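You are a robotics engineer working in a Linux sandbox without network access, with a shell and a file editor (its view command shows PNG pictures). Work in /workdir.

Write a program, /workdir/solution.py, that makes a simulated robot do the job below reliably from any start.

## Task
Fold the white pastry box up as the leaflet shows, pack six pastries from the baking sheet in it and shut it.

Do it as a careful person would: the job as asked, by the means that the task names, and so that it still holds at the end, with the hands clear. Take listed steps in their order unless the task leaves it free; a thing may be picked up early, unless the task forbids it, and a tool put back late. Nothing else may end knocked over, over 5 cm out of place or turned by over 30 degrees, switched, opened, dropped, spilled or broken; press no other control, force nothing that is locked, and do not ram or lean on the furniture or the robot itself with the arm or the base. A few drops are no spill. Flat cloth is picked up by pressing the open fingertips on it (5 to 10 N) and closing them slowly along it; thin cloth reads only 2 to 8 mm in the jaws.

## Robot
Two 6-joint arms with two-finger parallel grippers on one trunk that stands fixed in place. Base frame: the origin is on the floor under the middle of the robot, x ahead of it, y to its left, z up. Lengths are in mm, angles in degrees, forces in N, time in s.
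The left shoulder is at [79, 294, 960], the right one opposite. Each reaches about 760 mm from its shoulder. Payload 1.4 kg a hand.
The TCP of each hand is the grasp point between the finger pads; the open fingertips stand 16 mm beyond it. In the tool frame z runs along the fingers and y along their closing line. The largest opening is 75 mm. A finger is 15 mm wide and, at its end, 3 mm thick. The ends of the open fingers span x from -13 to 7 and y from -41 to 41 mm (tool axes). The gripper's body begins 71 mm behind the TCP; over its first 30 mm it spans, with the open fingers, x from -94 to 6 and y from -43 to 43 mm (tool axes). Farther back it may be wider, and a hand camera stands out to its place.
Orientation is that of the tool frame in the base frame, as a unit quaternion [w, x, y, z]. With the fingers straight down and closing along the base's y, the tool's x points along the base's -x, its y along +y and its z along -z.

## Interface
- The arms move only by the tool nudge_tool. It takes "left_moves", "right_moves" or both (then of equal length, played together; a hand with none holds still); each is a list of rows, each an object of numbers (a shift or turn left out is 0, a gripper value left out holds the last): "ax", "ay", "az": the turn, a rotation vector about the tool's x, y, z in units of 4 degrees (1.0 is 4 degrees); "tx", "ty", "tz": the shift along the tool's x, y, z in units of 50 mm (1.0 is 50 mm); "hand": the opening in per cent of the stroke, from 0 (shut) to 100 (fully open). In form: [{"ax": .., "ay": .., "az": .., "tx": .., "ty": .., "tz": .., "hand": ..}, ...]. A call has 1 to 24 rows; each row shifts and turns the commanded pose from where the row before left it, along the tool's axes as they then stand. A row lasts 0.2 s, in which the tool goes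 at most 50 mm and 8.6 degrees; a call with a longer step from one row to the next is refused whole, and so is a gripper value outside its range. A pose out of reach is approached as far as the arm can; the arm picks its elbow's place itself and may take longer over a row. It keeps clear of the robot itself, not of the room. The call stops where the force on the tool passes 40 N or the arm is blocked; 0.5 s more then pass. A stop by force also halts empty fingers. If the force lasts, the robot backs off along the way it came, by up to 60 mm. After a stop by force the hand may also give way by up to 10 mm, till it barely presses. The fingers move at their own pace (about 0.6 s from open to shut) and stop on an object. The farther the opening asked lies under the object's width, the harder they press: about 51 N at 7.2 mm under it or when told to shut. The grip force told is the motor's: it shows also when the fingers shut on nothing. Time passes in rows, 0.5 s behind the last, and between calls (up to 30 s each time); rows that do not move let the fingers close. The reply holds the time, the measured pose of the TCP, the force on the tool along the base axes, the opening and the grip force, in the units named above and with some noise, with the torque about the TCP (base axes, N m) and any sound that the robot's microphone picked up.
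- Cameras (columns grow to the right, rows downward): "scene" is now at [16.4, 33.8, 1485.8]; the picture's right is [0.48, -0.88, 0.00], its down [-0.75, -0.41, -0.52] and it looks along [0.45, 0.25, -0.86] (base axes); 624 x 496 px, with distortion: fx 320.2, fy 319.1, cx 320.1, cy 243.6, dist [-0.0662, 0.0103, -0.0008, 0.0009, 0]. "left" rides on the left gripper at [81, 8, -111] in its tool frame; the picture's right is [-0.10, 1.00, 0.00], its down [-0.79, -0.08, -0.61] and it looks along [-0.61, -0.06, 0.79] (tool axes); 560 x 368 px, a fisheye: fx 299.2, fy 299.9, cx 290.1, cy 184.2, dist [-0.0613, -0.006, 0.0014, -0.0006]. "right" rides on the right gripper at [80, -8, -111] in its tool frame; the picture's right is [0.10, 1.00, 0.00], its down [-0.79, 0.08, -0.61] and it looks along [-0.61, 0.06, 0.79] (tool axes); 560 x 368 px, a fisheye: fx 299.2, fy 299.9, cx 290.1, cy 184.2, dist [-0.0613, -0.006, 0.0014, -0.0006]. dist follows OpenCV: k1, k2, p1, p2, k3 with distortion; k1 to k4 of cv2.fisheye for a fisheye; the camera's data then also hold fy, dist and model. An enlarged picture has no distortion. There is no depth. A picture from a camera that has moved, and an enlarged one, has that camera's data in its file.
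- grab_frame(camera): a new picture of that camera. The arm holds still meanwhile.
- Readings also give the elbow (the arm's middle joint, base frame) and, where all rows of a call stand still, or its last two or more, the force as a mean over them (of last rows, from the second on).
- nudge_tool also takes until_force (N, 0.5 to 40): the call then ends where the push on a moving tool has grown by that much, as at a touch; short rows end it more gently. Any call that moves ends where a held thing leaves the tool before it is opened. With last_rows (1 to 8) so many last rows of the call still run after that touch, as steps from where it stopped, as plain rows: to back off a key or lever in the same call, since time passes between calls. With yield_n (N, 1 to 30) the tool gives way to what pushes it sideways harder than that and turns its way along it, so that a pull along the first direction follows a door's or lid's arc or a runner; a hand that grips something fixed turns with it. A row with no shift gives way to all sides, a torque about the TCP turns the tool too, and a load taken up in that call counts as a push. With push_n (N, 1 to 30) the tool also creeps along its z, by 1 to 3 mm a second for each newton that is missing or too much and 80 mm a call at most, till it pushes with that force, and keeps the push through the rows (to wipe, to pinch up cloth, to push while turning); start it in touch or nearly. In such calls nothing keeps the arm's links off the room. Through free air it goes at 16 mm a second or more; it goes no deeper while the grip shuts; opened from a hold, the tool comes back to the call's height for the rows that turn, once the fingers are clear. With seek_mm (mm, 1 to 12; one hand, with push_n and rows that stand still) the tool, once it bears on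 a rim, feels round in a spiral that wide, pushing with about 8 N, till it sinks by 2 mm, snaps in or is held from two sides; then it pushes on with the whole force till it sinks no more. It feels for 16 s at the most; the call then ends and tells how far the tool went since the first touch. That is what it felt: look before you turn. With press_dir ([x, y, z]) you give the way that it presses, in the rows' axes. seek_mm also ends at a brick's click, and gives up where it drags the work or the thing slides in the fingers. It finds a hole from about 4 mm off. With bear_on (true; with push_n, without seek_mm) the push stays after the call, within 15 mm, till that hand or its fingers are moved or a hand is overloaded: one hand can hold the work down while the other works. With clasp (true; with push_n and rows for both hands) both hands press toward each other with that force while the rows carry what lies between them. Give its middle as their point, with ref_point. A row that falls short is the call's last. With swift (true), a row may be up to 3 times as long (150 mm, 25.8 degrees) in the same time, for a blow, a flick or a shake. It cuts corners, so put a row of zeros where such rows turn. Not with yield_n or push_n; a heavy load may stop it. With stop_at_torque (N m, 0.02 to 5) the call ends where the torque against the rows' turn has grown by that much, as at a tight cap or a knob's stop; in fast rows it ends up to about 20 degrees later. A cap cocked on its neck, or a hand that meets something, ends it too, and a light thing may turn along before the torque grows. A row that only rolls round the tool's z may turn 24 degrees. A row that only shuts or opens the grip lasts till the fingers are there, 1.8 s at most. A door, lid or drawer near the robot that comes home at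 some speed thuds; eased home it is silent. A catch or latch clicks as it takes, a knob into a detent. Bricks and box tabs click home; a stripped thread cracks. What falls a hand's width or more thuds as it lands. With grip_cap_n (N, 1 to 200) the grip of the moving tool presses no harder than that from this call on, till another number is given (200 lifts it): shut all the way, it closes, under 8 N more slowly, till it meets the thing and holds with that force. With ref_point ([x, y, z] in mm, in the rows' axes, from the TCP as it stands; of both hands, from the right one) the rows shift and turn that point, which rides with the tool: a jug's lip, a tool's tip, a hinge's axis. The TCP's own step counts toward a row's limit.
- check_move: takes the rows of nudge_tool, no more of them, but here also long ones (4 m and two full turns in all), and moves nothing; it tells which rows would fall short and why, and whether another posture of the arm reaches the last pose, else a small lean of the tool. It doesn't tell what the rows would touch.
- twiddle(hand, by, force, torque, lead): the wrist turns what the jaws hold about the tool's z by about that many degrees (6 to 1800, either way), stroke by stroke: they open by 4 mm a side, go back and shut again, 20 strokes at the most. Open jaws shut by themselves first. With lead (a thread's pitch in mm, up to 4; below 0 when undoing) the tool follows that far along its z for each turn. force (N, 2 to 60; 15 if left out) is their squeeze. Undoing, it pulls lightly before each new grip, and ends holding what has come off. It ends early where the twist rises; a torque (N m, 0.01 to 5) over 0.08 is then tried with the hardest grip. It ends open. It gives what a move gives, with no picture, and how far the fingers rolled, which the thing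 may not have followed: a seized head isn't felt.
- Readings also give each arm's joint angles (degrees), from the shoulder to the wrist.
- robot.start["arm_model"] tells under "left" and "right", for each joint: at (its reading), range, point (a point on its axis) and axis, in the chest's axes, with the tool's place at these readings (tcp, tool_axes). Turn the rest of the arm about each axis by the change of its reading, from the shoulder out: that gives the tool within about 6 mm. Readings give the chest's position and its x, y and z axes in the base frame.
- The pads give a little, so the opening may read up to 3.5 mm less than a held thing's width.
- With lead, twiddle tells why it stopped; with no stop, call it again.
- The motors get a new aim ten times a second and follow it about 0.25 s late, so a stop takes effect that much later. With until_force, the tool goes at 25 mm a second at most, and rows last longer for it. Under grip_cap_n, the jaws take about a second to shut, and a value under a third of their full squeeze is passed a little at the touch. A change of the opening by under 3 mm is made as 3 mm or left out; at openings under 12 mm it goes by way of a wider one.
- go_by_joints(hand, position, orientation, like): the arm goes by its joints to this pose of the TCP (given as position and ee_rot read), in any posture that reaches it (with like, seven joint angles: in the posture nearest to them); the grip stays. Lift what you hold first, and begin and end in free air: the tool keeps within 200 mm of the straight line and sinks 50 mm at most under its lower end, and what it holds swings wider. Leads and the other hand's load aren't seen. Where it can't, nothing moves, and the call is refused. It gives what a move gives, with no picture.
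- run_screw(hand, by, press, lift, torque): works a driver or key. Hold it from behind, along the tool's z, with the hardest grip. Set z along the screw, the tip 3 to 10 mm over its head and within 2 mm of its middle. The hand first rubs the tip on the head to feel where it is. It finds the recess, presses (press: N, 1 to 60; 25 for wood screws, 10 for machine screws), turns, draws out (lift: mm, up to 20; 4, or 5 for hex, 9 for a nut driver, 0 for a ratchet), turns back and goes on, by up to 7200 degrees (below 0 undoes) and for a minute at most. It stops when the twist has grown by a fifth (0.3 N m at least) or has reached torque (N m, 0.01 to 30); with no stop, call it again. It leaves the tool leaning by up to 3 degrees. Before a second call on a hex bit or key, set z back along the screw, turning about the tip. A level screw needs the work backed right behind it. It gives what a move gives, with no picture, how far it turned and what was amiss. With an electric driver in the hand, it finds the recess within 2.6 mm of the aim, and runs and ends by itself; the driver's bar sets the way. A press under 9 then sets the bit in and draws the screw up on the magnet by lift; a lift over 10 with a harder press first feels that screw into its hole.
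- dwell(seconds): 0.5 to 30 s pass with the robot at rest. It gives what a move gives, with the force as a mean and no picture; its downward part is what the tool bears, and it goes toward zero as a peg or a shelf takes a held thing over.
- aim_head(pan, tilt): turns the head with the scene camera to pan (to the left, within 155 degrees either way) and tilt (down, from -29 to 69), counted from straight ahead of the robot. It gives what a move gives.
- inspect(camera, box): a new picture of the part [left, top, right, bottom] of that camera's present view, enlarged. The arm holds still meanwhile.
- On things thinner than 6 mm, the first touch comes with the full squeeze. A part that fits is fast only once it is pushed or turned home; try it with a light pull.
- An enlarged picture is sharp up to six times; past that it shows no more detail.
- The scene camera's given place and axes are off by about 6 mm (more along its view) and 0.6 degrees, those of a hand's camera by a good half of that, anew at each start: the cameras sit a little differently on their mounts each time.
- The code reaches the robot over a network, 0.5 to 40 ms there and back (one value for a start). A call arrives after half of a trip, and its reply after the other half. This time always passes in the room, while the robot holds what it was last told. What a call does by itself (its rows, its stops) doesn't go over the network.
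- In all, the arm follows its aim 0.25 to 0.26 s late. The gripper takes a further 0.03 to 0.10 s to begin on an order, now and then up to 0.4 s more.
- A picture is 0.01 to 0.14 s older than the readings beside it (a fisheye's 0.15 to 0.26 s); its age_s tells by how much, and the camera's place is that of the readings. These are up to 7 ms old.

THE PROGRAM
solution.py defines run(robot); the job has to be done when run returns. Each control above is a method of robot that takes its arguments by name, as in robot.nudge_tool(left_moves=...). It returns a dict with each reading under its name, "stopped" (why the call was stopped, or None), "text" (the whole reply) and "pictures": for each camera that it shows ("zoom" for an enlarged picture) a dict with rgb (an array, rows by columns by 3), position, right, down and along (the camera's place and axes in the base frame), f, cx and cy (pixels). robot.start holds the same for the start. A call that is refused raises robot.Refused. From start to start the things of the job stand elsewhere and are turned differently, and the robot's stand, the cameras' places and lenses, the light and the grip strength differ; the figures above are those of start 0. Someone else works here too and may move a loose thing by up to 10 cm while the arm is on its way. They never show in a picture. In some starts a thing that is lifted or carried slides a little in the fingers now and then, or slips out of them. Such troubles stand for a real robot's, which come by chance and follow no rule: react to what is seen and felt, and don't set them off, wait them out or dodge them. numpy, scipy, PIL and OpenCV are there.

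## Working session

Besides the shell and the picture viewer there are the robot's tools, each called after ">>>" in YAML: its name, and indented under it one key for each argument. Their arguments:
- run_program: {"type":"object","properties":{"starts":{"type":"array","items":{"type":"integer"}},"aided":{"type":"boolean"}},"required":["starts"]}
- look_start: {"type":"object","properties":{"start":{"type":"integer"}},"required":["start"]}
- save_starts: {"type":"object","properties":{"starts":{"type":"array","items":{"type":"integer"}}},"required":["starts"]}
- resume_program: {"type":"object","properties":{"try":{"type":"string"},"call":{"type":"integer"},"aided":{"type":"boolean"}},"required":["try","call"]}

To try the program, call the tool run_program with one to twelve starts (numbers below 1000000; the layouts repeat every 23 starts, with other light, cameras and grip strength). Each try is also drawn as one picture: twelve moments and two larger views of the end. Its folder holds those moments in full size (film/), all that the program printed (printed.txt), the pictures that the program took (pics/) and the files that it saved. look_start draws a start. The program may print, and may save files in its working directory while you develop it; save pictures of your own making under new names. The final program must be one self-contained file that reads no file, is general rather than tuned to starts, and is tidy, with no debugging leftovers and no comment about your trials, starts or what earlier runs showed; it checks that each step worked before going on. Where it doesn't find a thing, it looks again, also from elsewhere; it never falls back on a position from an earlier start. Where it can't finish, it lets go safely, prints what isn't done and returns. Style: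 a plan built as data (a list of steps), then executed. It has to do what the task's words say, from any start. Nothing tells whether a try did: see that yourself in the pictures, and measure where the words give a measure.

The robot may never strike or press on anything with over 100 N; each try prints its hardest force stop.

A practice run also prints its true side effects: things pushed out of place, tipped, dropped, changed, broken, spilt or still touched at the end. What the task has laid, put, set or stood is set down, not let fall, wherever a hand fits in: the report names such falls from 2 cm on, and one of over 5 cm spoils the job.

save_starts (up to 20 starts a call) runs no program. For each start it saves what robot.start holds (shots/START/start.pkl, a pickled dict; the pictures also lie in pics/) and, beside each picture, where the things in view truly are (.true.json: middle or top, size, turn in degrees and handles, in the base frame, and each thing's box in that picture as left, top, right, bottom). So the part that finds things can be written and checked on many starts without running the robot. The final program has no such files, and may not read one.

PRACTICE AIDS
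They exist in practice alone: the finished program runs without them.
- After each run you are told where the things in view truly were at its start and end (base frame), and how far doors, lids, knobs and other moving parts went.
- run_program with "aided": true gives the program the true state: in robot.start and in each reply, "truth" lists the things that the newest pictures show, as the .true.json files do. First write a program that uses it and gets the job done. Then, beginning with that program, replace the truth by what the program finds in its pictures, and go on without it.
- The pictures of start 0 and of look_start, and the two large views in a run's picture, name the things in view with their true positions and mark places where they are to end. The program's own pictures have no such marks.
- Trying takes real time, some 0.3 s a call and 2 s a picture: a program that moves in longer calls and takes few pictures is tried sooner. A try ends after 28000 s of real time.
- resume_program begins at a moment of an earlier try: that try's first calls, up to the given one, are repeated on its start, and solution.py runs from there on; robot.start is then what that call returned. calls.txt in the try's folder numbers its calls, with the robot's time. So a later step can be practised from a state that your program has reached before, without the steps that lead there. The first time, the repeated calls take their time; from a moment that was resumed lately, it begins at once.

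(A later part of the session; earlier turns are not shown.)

```bash
cd /workdir; for s in 39 43 44 45; do echo == $s; cat runs/083_start$s/printed.txt; tail -32 runs/083_start$s/calls.txt | tr '\n' ';'; echo; ls runs/083_start$s; done
```

```text
== 39
shut the lid and tuck its flap in: the right hand finds no way to the work
The box is folded, packed and shut.
719 1390.7 s inspect;720 1396.3 s inspect;721 1401.9 s inspect;722 1413.8 s nudge_tool;723 1414.5 s nudge_tool;724 1414.6 s inspect;725 1416.2 s nudge_tool;726 1417.6 s nudge_tool;727 1418.5 s nudge_tool;728 1419.7 s nudge_tool;729 1420.6 s nudge_tool;730 1422.2 s nudge_tool;731 1424.2 s nudge_tool;732 1425.6 s nudge_tool;733 1427.5 s nudge_tool;734 1429.0 s nudge_tool;735 1430.3 s nudge_tool;736 1431.7 s nudge_tool;737 1432.4 s nudge_tool;738 1432.5 s inspect;739 1434.1 s nudge_tool;740 1435.5 s nudge_tool;741 1437.0 s nudge_tool;742 1438.4 s nudge_tool;743 1439.7 s nudge_tool;744 1441.3 s nudge_tool;745 1446.3 s nudge_tool;746 1446.3 s grab_frame;747 1446.4 s inspect;748 1451.2 s inspect;749 1453.6 s inspect;750 1455.9 s inspect;
calls.txt
film
film.png
pics
printed.txt
solution.py
== 43
prise the right side up: a move was stopped in row 4 (left hand): the force on the tool passed its limit at 40 N (the readings are from after the stop); the commanded pose is now the measured one
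pack six pastries: the pastry is no longer there
The box is folded, packed and shut.
684 1291.6 s nudge_tool;685 1293.1 s nudge_tool;686 1294.3 s nudge_tool;687 1295.0 s nudge_tool;688 1295.9 s nudge_tool;689 1297.1 s nudge_tool;690 1298.4 s nudge_tool;691 1303.8 s nudge_tool;692 1305.7 s nudge_tool;693 1307.7 s nudge_tool;694 1307.7 s inspect;695 1309.0 s nudge_tool;696 1310.2 s nudge_tool;697 1312.7 s nudge_tool;698 1315.5 s nudge_tool;699 1316.8 s nudge_tool;700 1317.8 s nudge_tool;701 1318.7 s nudge_tool;702 1320.0 s nudge_tool;703 1321.3 s nudge_tool;704 1322.4 s nudge_tool;705 1323.5 s nudge_tool;706 1324.5 s nudge_tool;707 1335.0 s dwell;708 1335.9 s nudge_tool;709 1337.8 s nudge_tool;710 1338.8 s nudge_tool;711 1339.5 s nudge_tool;712 1345.0 s nudge_tool;713 1345.9 s nudge_tool;714 1345.9 s grab_frame;715 1345.9 s inspect;
calls.txt
film
film.png
pics
printed.txt
solution.py
== 44
prise a side up: a move was stopped in row 3 (left hand): the force on the tool passed its limit at 40 N (the readings are from after the stop); the commanded pose is now the measured one
The box is folded, packed and shut.
695 1318.9 s nudge_tool;696 1320.5 s nudge_tool;697 1321.6 s nudge_tool;698 1322.5 s nudge_tool;699 1323.7 s nudge_tool;700 1325.0 s nudge_tool;701 1330.5 s nudge_tool;702 1332.4 s nudge_tool;703 1334.5 s nudge_tool;704 1334.5 s inspect;705 1335.8 s nudge_tool;706 1336.8 s nudge_tool;707 1339.5 s nudge_tool;708 1342.4 s nudge_tool;709 1343.9 s nudge_tool;710 1344.8 s nudge_tool;711 1345.8 s nudge_tool;712 1347.1 s nudge_tool;713 1348.5 s nudge_tool;714 1349.4 s nudge_tool;715 1350.6 s nudge_tool;716 1351.5 s nudge_tool;717 1362.0 s dwell;718 1363.0 s nudge_tool;719 1364.9 s nudge_tool;720 1365.9 s nudge_tool;721 1366.6 s nudge_tool;722 1372.1 s nudge_tool;723 1373.0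 s nudge_tool;724 1373.1 s grab_frame;725 1373.1 s inspect;726 1383.9 s inspect;
calls.txt
film
film.png
pics
printed.txt
solution.py
== 45
The box is folded, packed and shut.
658 1249.7 s nudge_tool;659 1251.2 s nudge_tool;660 1252.4 s nudge_tool;661 1253.1 s nudge_tool;662 1254.0 s nudge_tool;663 1255.2 s nudge_tool;664 1256.5 s nudge_tool;665 1259.8 s nudge_tool;666 1261.7 s nudge_tool;667 1263.7 s nudge_tool;668 1263.8 s inspect;669 1265.0 s nudge_tool;670 1266.2 s nudge_tool;671 1268.7 s nudge_tool;672 1271.5 s nudge_tool;673 1272.9 s nudge_tool;674 1273.8 s nudge_tool;675 1274.8 s nudge_tool;676 1276.1 s nudge_tool;677 1277.5 s nudge_tool;678 1278.4 s nudge_tool;679 1279.5 s nudge_tool;680 1280.5 s nudge_tool;681 1291.1 s dwell;682 1292.0 s nudge_tool;683 1293.9 s nudge_tool;684 1294.9 s nudge_tool;685 1295.6 s nudge_tool;686 1301.1 s nudge_tool;687 1302.0 s nudge_tool;688 1302.0 s grab_frame;689 1302.1 s inspect;
calls.txt
film
film.png
pics
printed.txt
solution.py
```

View /workdir/runs/083_start39/film.png

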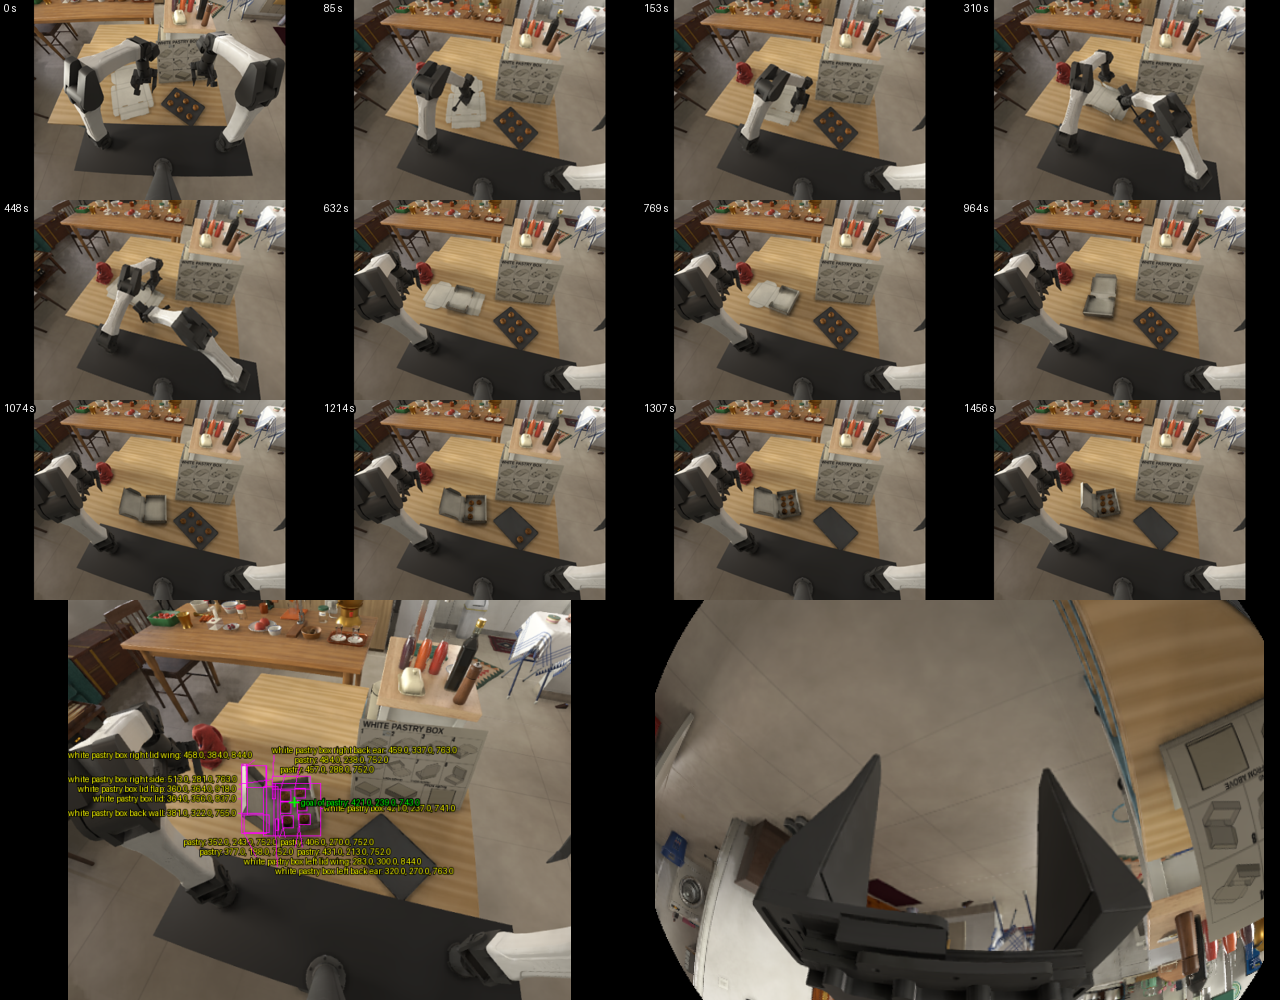

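```bash
cd /workdir; cat /tmp/p39.py; sed -n 690,751p runs/083_start39/calls.txt | tr '\n' ';'; echo; ls runs/083_start39/pics | grep png | tail -24; sed -n 280,455p src/f_hands.py
```

```text
import sys,os
os.makedirs('/tmp/dry_m',exist_ok=True); os.chdir('/tmp/dry_m')
exec(open('/workdir/solution.py').read())
log=lambda *a:print(*a)
sys.path.insert(0,'/workdir/dev')
import importlib.util
sp=importlib.util.spec_from_file_location('fake','/workdir/dev/fake.py'); fk=importlib.util.module_from_spec(sp); sp.loader.exec_module(fk)
f=fk.Fake(16); body=Body(f)
def _read(self,reply):
    w,x,y,z=reply[self.name+'_ee_rot']; self.note(np.array(reply[self.name+'_position'],float),Rotation.from_quat([x,y,z,w]).as_matrix(),self.told); self.gap=75.
Arm.read=_read
body.park(*body.arms)
d='/workdir/runs/082_start39/pics/'
def pic(n):
    j=json.load(open(d+n+'.json')); j['rgb']=cv2.imread(d+n+'.png')[...,::-1].copy(); return j
eyes=Eyes(body); eyes.wide=eyes.placed(pic(sys.argv[1])); room=Room(eyes.wide)
box=room.search(eyes.wide,Box(430,200,0),np.arange(0,360,5),400)[0]; box=fit_box(room,eyes.placed(pic(sys.argv[2])),box,{},(14,9,5,3)).box; print(box)
room.update(eyes.wide,box)
for a in body.arms: a.room=room
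im=sample(eyes.wide.rgb,eyes.wide.pixels(GROUND)).copy(); im[room.things==TALL]//=2; im[room.things==TALL,0]=255; im[room.things==LOW,1]=255
cv2.imwrite('/tmp/room.png',cv2.resize(im[::-1,::-1,::-1],None,fx=2,fy=2))
for aim in viewpoints(body.right,box):
    print(aim.point,body.right.angles_for(aim)[0],body.right.spaces(aim,body.things)); body.travel({body.right:aim})
body.park(body.right)
690 1338.4 s nudge_tool;691 1339.6 s nudge_tool;692 1340.5 s nudge_tool;693 1341.7 s nudge_tool;694 1343.0 s nudge_tool;695 1346.4 s nudge_tool;696 1348.5 s nudge_tool;697 1350.4 s nudge_tool;698 1350.5 s inspect;699 1351.8 s nudge_tool;700 1352.9 s nudge_tool;701 1355.3 s nudge_tool;702 1358.1 s nudge_tool;703 1359.6 s nudge_tool;704 1360.6 s nudge_tool;705 1361.5 s nudge_tool;706 1362.9 s nudge_tool;707 1364.2 s nudge_tool;708 1365.2 s nudge_tool;709 1366.3 s nudge_tool;710 1367.2 s nudge_tool;711 1377.8 s dwell;712 1378.7 s nudge_tool;713 1380.7 s nudge_tool;714 1381.8 s nudge_tool;715 1382.6 s nudge_tool;716 1388.6 s nudge_tool;717 1390.5 s nudge_tool;718 1390.6 s grab_frame;719 1390.7 s inspect;720 1396.3 s inspect;721 1401.9 s inspect;722 1413.8 s nudge_tool;723 1414.5 s nudge_tool;724 1414.6 s inspect;725 1416.2 s nudge_tool;726 1417.6 s nudge_tool;727 1418.5 s nudge_tool;728 1419.7 s nudge_tool;729 1420.6 s nudge_tool;730 1422.2 s nudge_tool;731 1424.2 s nudge_tool;732 1425.6 s nudge_tool;733 1427.5 s nudge_tool;734 1429.0 s nudge_tool;735 1430.3 s nudge_tool;736 1431.7 s nudge_tool;737 1432.4 s nudge_tool;738 1432.5 s inspect;739 1434.1 s nudge_tool;740 1435.5 s nudge_tool;741 1437.0 s nudge_tool;742 1438.4 s nudge_tool;743 1439.7 s nudge_tool;744 1441.3 s nudge_tool;745 1446.3 s nudge_tool;746 1446.3 s grab_frame;747 1446.4 s inspect;748 1451.2 s inspect;749 1453.6 s inspect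;750 1455.9 s inspect;
680_scene.png
681_zoom.png
683_zoom.png
685_right.png
691_zoom.png
700_scene.png
701_zoom.png
703_zoom.png
712_scene.png
713_zoom.png
715_zoom.png
727_zoom.png
737_zoom.png
758_scene.png
759_zoom.png
760_zoom.png
761_zoom.png
764_zoom.png
778_zoom.png
786_scene.png
787_zoom.png
788_zoom.png
789_zoom.png
790_zoom.png
        upright = self.box.folded({PANELS[name].parent: UPRIGHT})
        spot = (143 if "right" in name else -143, 104 if "back" in name else -105, CARD / 2)

        def aim(side, fold, gap=0):
            box = upright.folded({name: fold})
            return Aim(box.on(name, spot), frame(-Z, side * box.crease(name).way(fold + 90)), gap, TIP - vec(7, 0, 11))

        def roll(side, first, last):
            return [aim(side, fold) for fold in arc(first, last, 14)]

        side = arm.best([1, -1], lambda way: [aim(way, angle).back(35)] + roll(way, angle, to)[::2] + [aim(way, to)])
        entry = replace(aim(side, angle, 26), point=self.box.on(name, spot))
        path = arm.swing_to(entry.back(35), self.body.things) + roll(side, angle, to)
        self.hold(self.right, [(u, v) for v in (-140, -155) for u in (0, -45, 45, -80, 80)], path)
        self.body.travel({arm: entry.back(35)})
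        self.doubt(name, self.box.fold(name) - 10, 120)
        self.doubt(PANELS[name].parent, 62, 100)
        self.pinch(entry, aim(side, angle))
        self.body.go(arm, *roll(side, angle, to), pace=20)
        log('    bent', to, arm.miss(), turn_of(arm.pose()[1] @ arm.aim.axes.T))  #D
        self.body.wait(10)
        self.body.go(arm, *roll(side, to, rest), pace=20)
        self.release(aim(side, rest), 24, 35)
        self.expect({name: rest - 3})
        self.body.park(arm)
        self.unpress(self.right)

    def tip_up(self, name, to, seconds, push=7):
        """Hold the box by a side and tip it onto its flat front or back wall, so that the table folds that wall."""
        arm, box, crease = self.left, self.box, self.box.crease(name)

        def grasp(option):
            slant, wall = option
            way = np.sign(box.crease(wall).axis @ crease.out)
            side = 1 if Grasp(wall, WALL_HEIGHT, 1).aim(box, UPRIGHT).axes[:, 0] @ crease.out < 0 else -1
            return Grasp(wall, WALL_HEIGHT, side, way * 20.7, way * slant, 25)

        def tipped(option, angle, force=push):
            return grasp(option).aim(box, UPRIGHT).turned(crease.origin, -crease.axis * angle, force=-Z * force)

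        def aims(option):
            entry = replace(grasp(option).entry(box, UPRIGHT), gap=26)
            return [entry.back(40), entry, tipped(option, 0, 0)] + [tipped(option, angle) for angle in np.linspace(0, to, 7)]

        option = arm.best(product((38, 42, 34), SIDES[:1]), aims)
        over, entry, held, *path = aims(option)
        log('  tip', option)  #D
        self.approach({arm: above(over, TABLE + 90)})
        self.body.go(arm, over)
        self.doubt(name, box.fold(name) - 5, 0.8 * to)
        self.doubt(option[1], 78, 100)
        self.pinch(entry, held, grip=200)
        self.body.go(arm, *path, pace=14)
        self.body.wait(seconds)
        down = ((0.82, 5), (0.66, 3), (0.44, 0), (0.22, 0), (0, 0))
        self.body.go(arm, *[tipped(option, share * to, force) for share, force in down], pace=14)
        self.release(held, 30, 40)
        self.expect({name: 0.56 * to if seconds > 5 else 0.36 * to})

    def roll_over(self):
        """Push the inner wall over with one fingertip, slide down it, squeeze it against the front wall and press its tabs home."""
        arm, box, clicks = self.right, self.box, self.body.clicks
        crease, now = box.crease("front wall"), [box.fold(name) for name in ROLLED]

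        def fingertip(option, point, tilt, gap, force):
            lean, _, side = option
            axes = turn(-crease.axis * tilt) @ turn(box.axes[:, 1] * lean) @ frame(-Z, -side * crease.out)
            return Aim(point, axes, gap, finger(side, gap) + X * (6 if axes[2, 0] < 0 else -5), force)

        def pushing(option, stage, tilt, force):
            _, top, inner = folds = np.maximum(stage, now)
            point = box.folded(dict(zip(ROLLED, folds))).on("inner wall", (option[1], -153, 0))
            gap = 62 if top < 85 else (CARD / 2 + (crease.origin - point) @ crease.out) / np.cos(np.radians(tilt)) + 8 * (inner < 30)
            return fingertip(option, point, tilt, gap, force * (crease.way(np.mean([stage, folds]) * 3 + 90) if top < 70 else -Z))

        def astride(option, gap, force):
            return fingertip(option, box.at(option[1], gap - 77.5, CARD), 0, gap, -Z * force)

        def aims(option):
            path = [pushing(option, *stage) for stage in [(now, 15, 0)] + ROLLING]
            near = path[0].shifted(36 * crease.out - 3 * Z)
            return [near.shifted(Z * 50), near] + path + [astride(option, 27, 14), astride(option, 9, 6)]

        option = arm.best(product((-20, -30, -40), (-25, -55, 0), (1, -1)), lambda option: aims(option)[::-1],
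                          things=box.cloud(*ROLLED, *FRONT_EARS))
        log('  roll', option)  #D
        over, near, touch, *path, _, clamp = aims(option)
        pressing = self.on_wall_top(clamp)
        self.hold(self.left, [(u, 35) for u in (0, 30, -30)], aims(option), 18, (12, 20))
        self.body.travel({arm: over})
        self.doubts = {**self.doubts, "front wall": (40, 100), "wall top": (-3, 105), "inner wall": (-3, 115)}
        drift, gain = self.body.guide(arm, near, np.zeros(3), np.eye(3)), 1.0
        self.body.go(arm, touch.shifted(drift), pace=12, grip_cap_n=25)
        log('    near', drift, arm.miss() @ box.axes)  #D
        for aim in path:
            self.body.insist(arm, aim.shifted(drift, force=aim.force * gain), pace=8)
            log('    gain', gain, 'miss', arm.miss() @ box.axes, 'F', arm.push() @ box.axes, 'gap', arm.gap, aim.gap, spy(self, 'fw wt iw'))  #D
            if aim.gap == 62:
                gain = np.clip(0.5 * gain + 0.5 * (arm.push() @ unit(aim.force)) / np.linalg.norm(aim.force), 0.8, 1.8)
        for gap, force in ((27, 7), (24, 10), (21, 10)):
            self.body.guide(arm, astride(option, gap, force), drift, np.array([Z]), pace=8)
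            log('    down', box.local(arm.pose(arm.aim.at)[0]), 'F', arm.push() @ box.axes, 'gap', arm.gap, spy(self, 'fw wt iw'))  #D
            self.body.grip(arm, 0, 200)
            self.body.insist(arm, clamp.shifted(drift, gap=0), pace=8, rest=2)
            log('    squeezed', arm.gap, box.local(arm.pose(arm.aim.at)[0]), spy(self, 'fw wt iw'))  #D
            if self.body.grips(arm, 6, 12):
                break
        else:
            raise Failed("the inner wall does not go over")
        self.press_tabs(pressing, clicks + 2)
        if self.body.clicks >= clicks + 2:
            self.doubts = {}
        loose = arm.aim.idle()
        self.body.go(arm, loose, loose.back(60), pace=20)
        self.expect(ROLLED)

    def on_wall_top(self, clamp):
        """The left fingertips across the top of the rolled wall, beside the hand that clamps it."""
        def aims(option):
            pitch, lean, u, side = option
            axes = turn(self.box.axes @ vec(-pitch, lean, 0)) @ frame(-Z, side * self.box.axes[:, 0])
            aim = Aim(self.box.at(u, -71.5, WALL_HEIGHT + 4), axes, 0, TIP + Y * 2.5 * np.sign(-axes[2, 1]), -Z * 20)
            return [aim.idle().shifted(Z * 30), aim]

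        option = self.left.best(product((0, 10, 20), (0, 10, 20), (60, 85, 35), (1, -1)), aims, [clamp])
        log('  top', option)  #D
        return aims(option)

    def press_tabs(self, aims, clicks):
        """Press on the clamped wall, open the clamp, and press ever harder till that many clicks have been heard."""
        left, (over, pressing) = self.left, aims
        self.unpress(left)
        self.body.travel({left: over})
        drift = self.body.guide(left, pressing.idle().shifted(Z * 9), np.zeros(3), np.eye(3))
        self.body.insist(left, pressing.shifted(drift, force=-Z * 15), pace=8)
        log('    pressed', self.right.gap, self.box.local(left.pose(pressing.at)[0]), spy(self, 'fw wt iw'))  #D
        self.body.grip(self.right, 30, 25, 4)
        log('    opened', self.box.local(left.pose(pressing.at)[0]), spy(self, 'fw wt iw'))  #D
        for force in (19, 23, 26, 29):
            if self.body.clicks < clicks:
                self.body.insist(left, pressing.shifted(drift, force=-Z * force), pace=8, rest=3)
                log('    pressed', force, self.box.local(left.pose(pressing.at)[0]), self.body.reply.get('left_contact_force'), spy(self, 'fw wt iw'))  #D
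        self.unpress(left)
        self.body.park(left)

    def bend_flap(self, name, to, moment):
        """Pinch a flap of the raised lid, rock the box back till the lid lies on the table and bend the flap well over."""
        arm, box, rest = self.left, self.box, self.kept * to
        crease, raised = box.crease("back wall"), box.fold("back wall")
        flat = box.folded({"back wall": 0, "lid": 0})
        tray = crease.origin + (box.cloud(*family("back wall")) - crease.origin) @ turn(crease.axis * raised)
        folds = [fold for fold in (25, 36) if fold > box.fold(name) - 5] or [box.fold(name)]

        def rocked(grasp, share, first, last, push=0):
            shape = flat.folded({"back wall": raised * (1 - share), "lid": box.fold("lid") * (1 - share)})
            return grasp.aim(shape, first + (last - first) * share, push * share, moment * push * share / 6)

        def aims(grasp):
            return [grasp.aim(flat, fold, 8, moment) for fold in (60, min(to, 105), to - 7)] + [
                rocked(grasp, 0.5, rest, rest), grasp.aim(box, rest), replace(grasp.aim(box, rest), gap=36).back(40)]

        grasp = self.take([name], FLAP_LENGTH, folds, aims, 12, np.vstack([tray, flat.cloud(name, "lid")]))
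        start, shares = self.box.fold(name), arc(0, raised, 10)[1:] / raised
        self.doubt(name, box.fold(name) - 10, rest + 25)
        self.doubt("back wall", raised - 15, raised + 8)
        self.body.go(arm, *[rocked(grasp, share, start, 70, 6) for share in shares], pace=20, grip_cap_n=200)
        self.box = flat.folded({name: 70})
        self.swing(grasp, to, 8, moment)
        log('    bent', to, arm.miss() @ box.axes, arm.push() @ box.axes)  #D
        self.body.wait(10)
        self.swing(grasp, rest + 3, 2)
        self.body.go(arm, *[rocked(grasp, 1 - share, rest, rest + 3) for share in shares], pace=20)
        self.box = box
        self.expect({name: rest})
        self.release(grasp.aim(self.box, rest), 36, 40)
```

```bash
cd /workdir/runs/083_start39/pics; python3 -c "
import cv2,numpy as np
n=['712_scene','713_zoom','715_zoom','727_zoom','737_zoom','758_scene','759_zoom','764_zoom','778_zoom','786_scene','787_zoom','790_zoom']
ims=[cv2.putText(cv2.resize(cv2.imread(x+'.png'),(480,382)),x,(5,20),0,0.7,(0,255,255),2) for x in n]
cv2.imwrite('/tmp/a.png',np.vstack([np.hstack(ims[i:i+4]) for i in (0,4,8)]))
"; ls ../film
```

```text
00_0s.png
01_85s.png
02_153s.png
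03_310s.png
04_448s.png
05_632s.png
06_769s.png
07_964s.png
08_1074s.png
09_1214s.png
10_1307s.png
11_1456s.png
```

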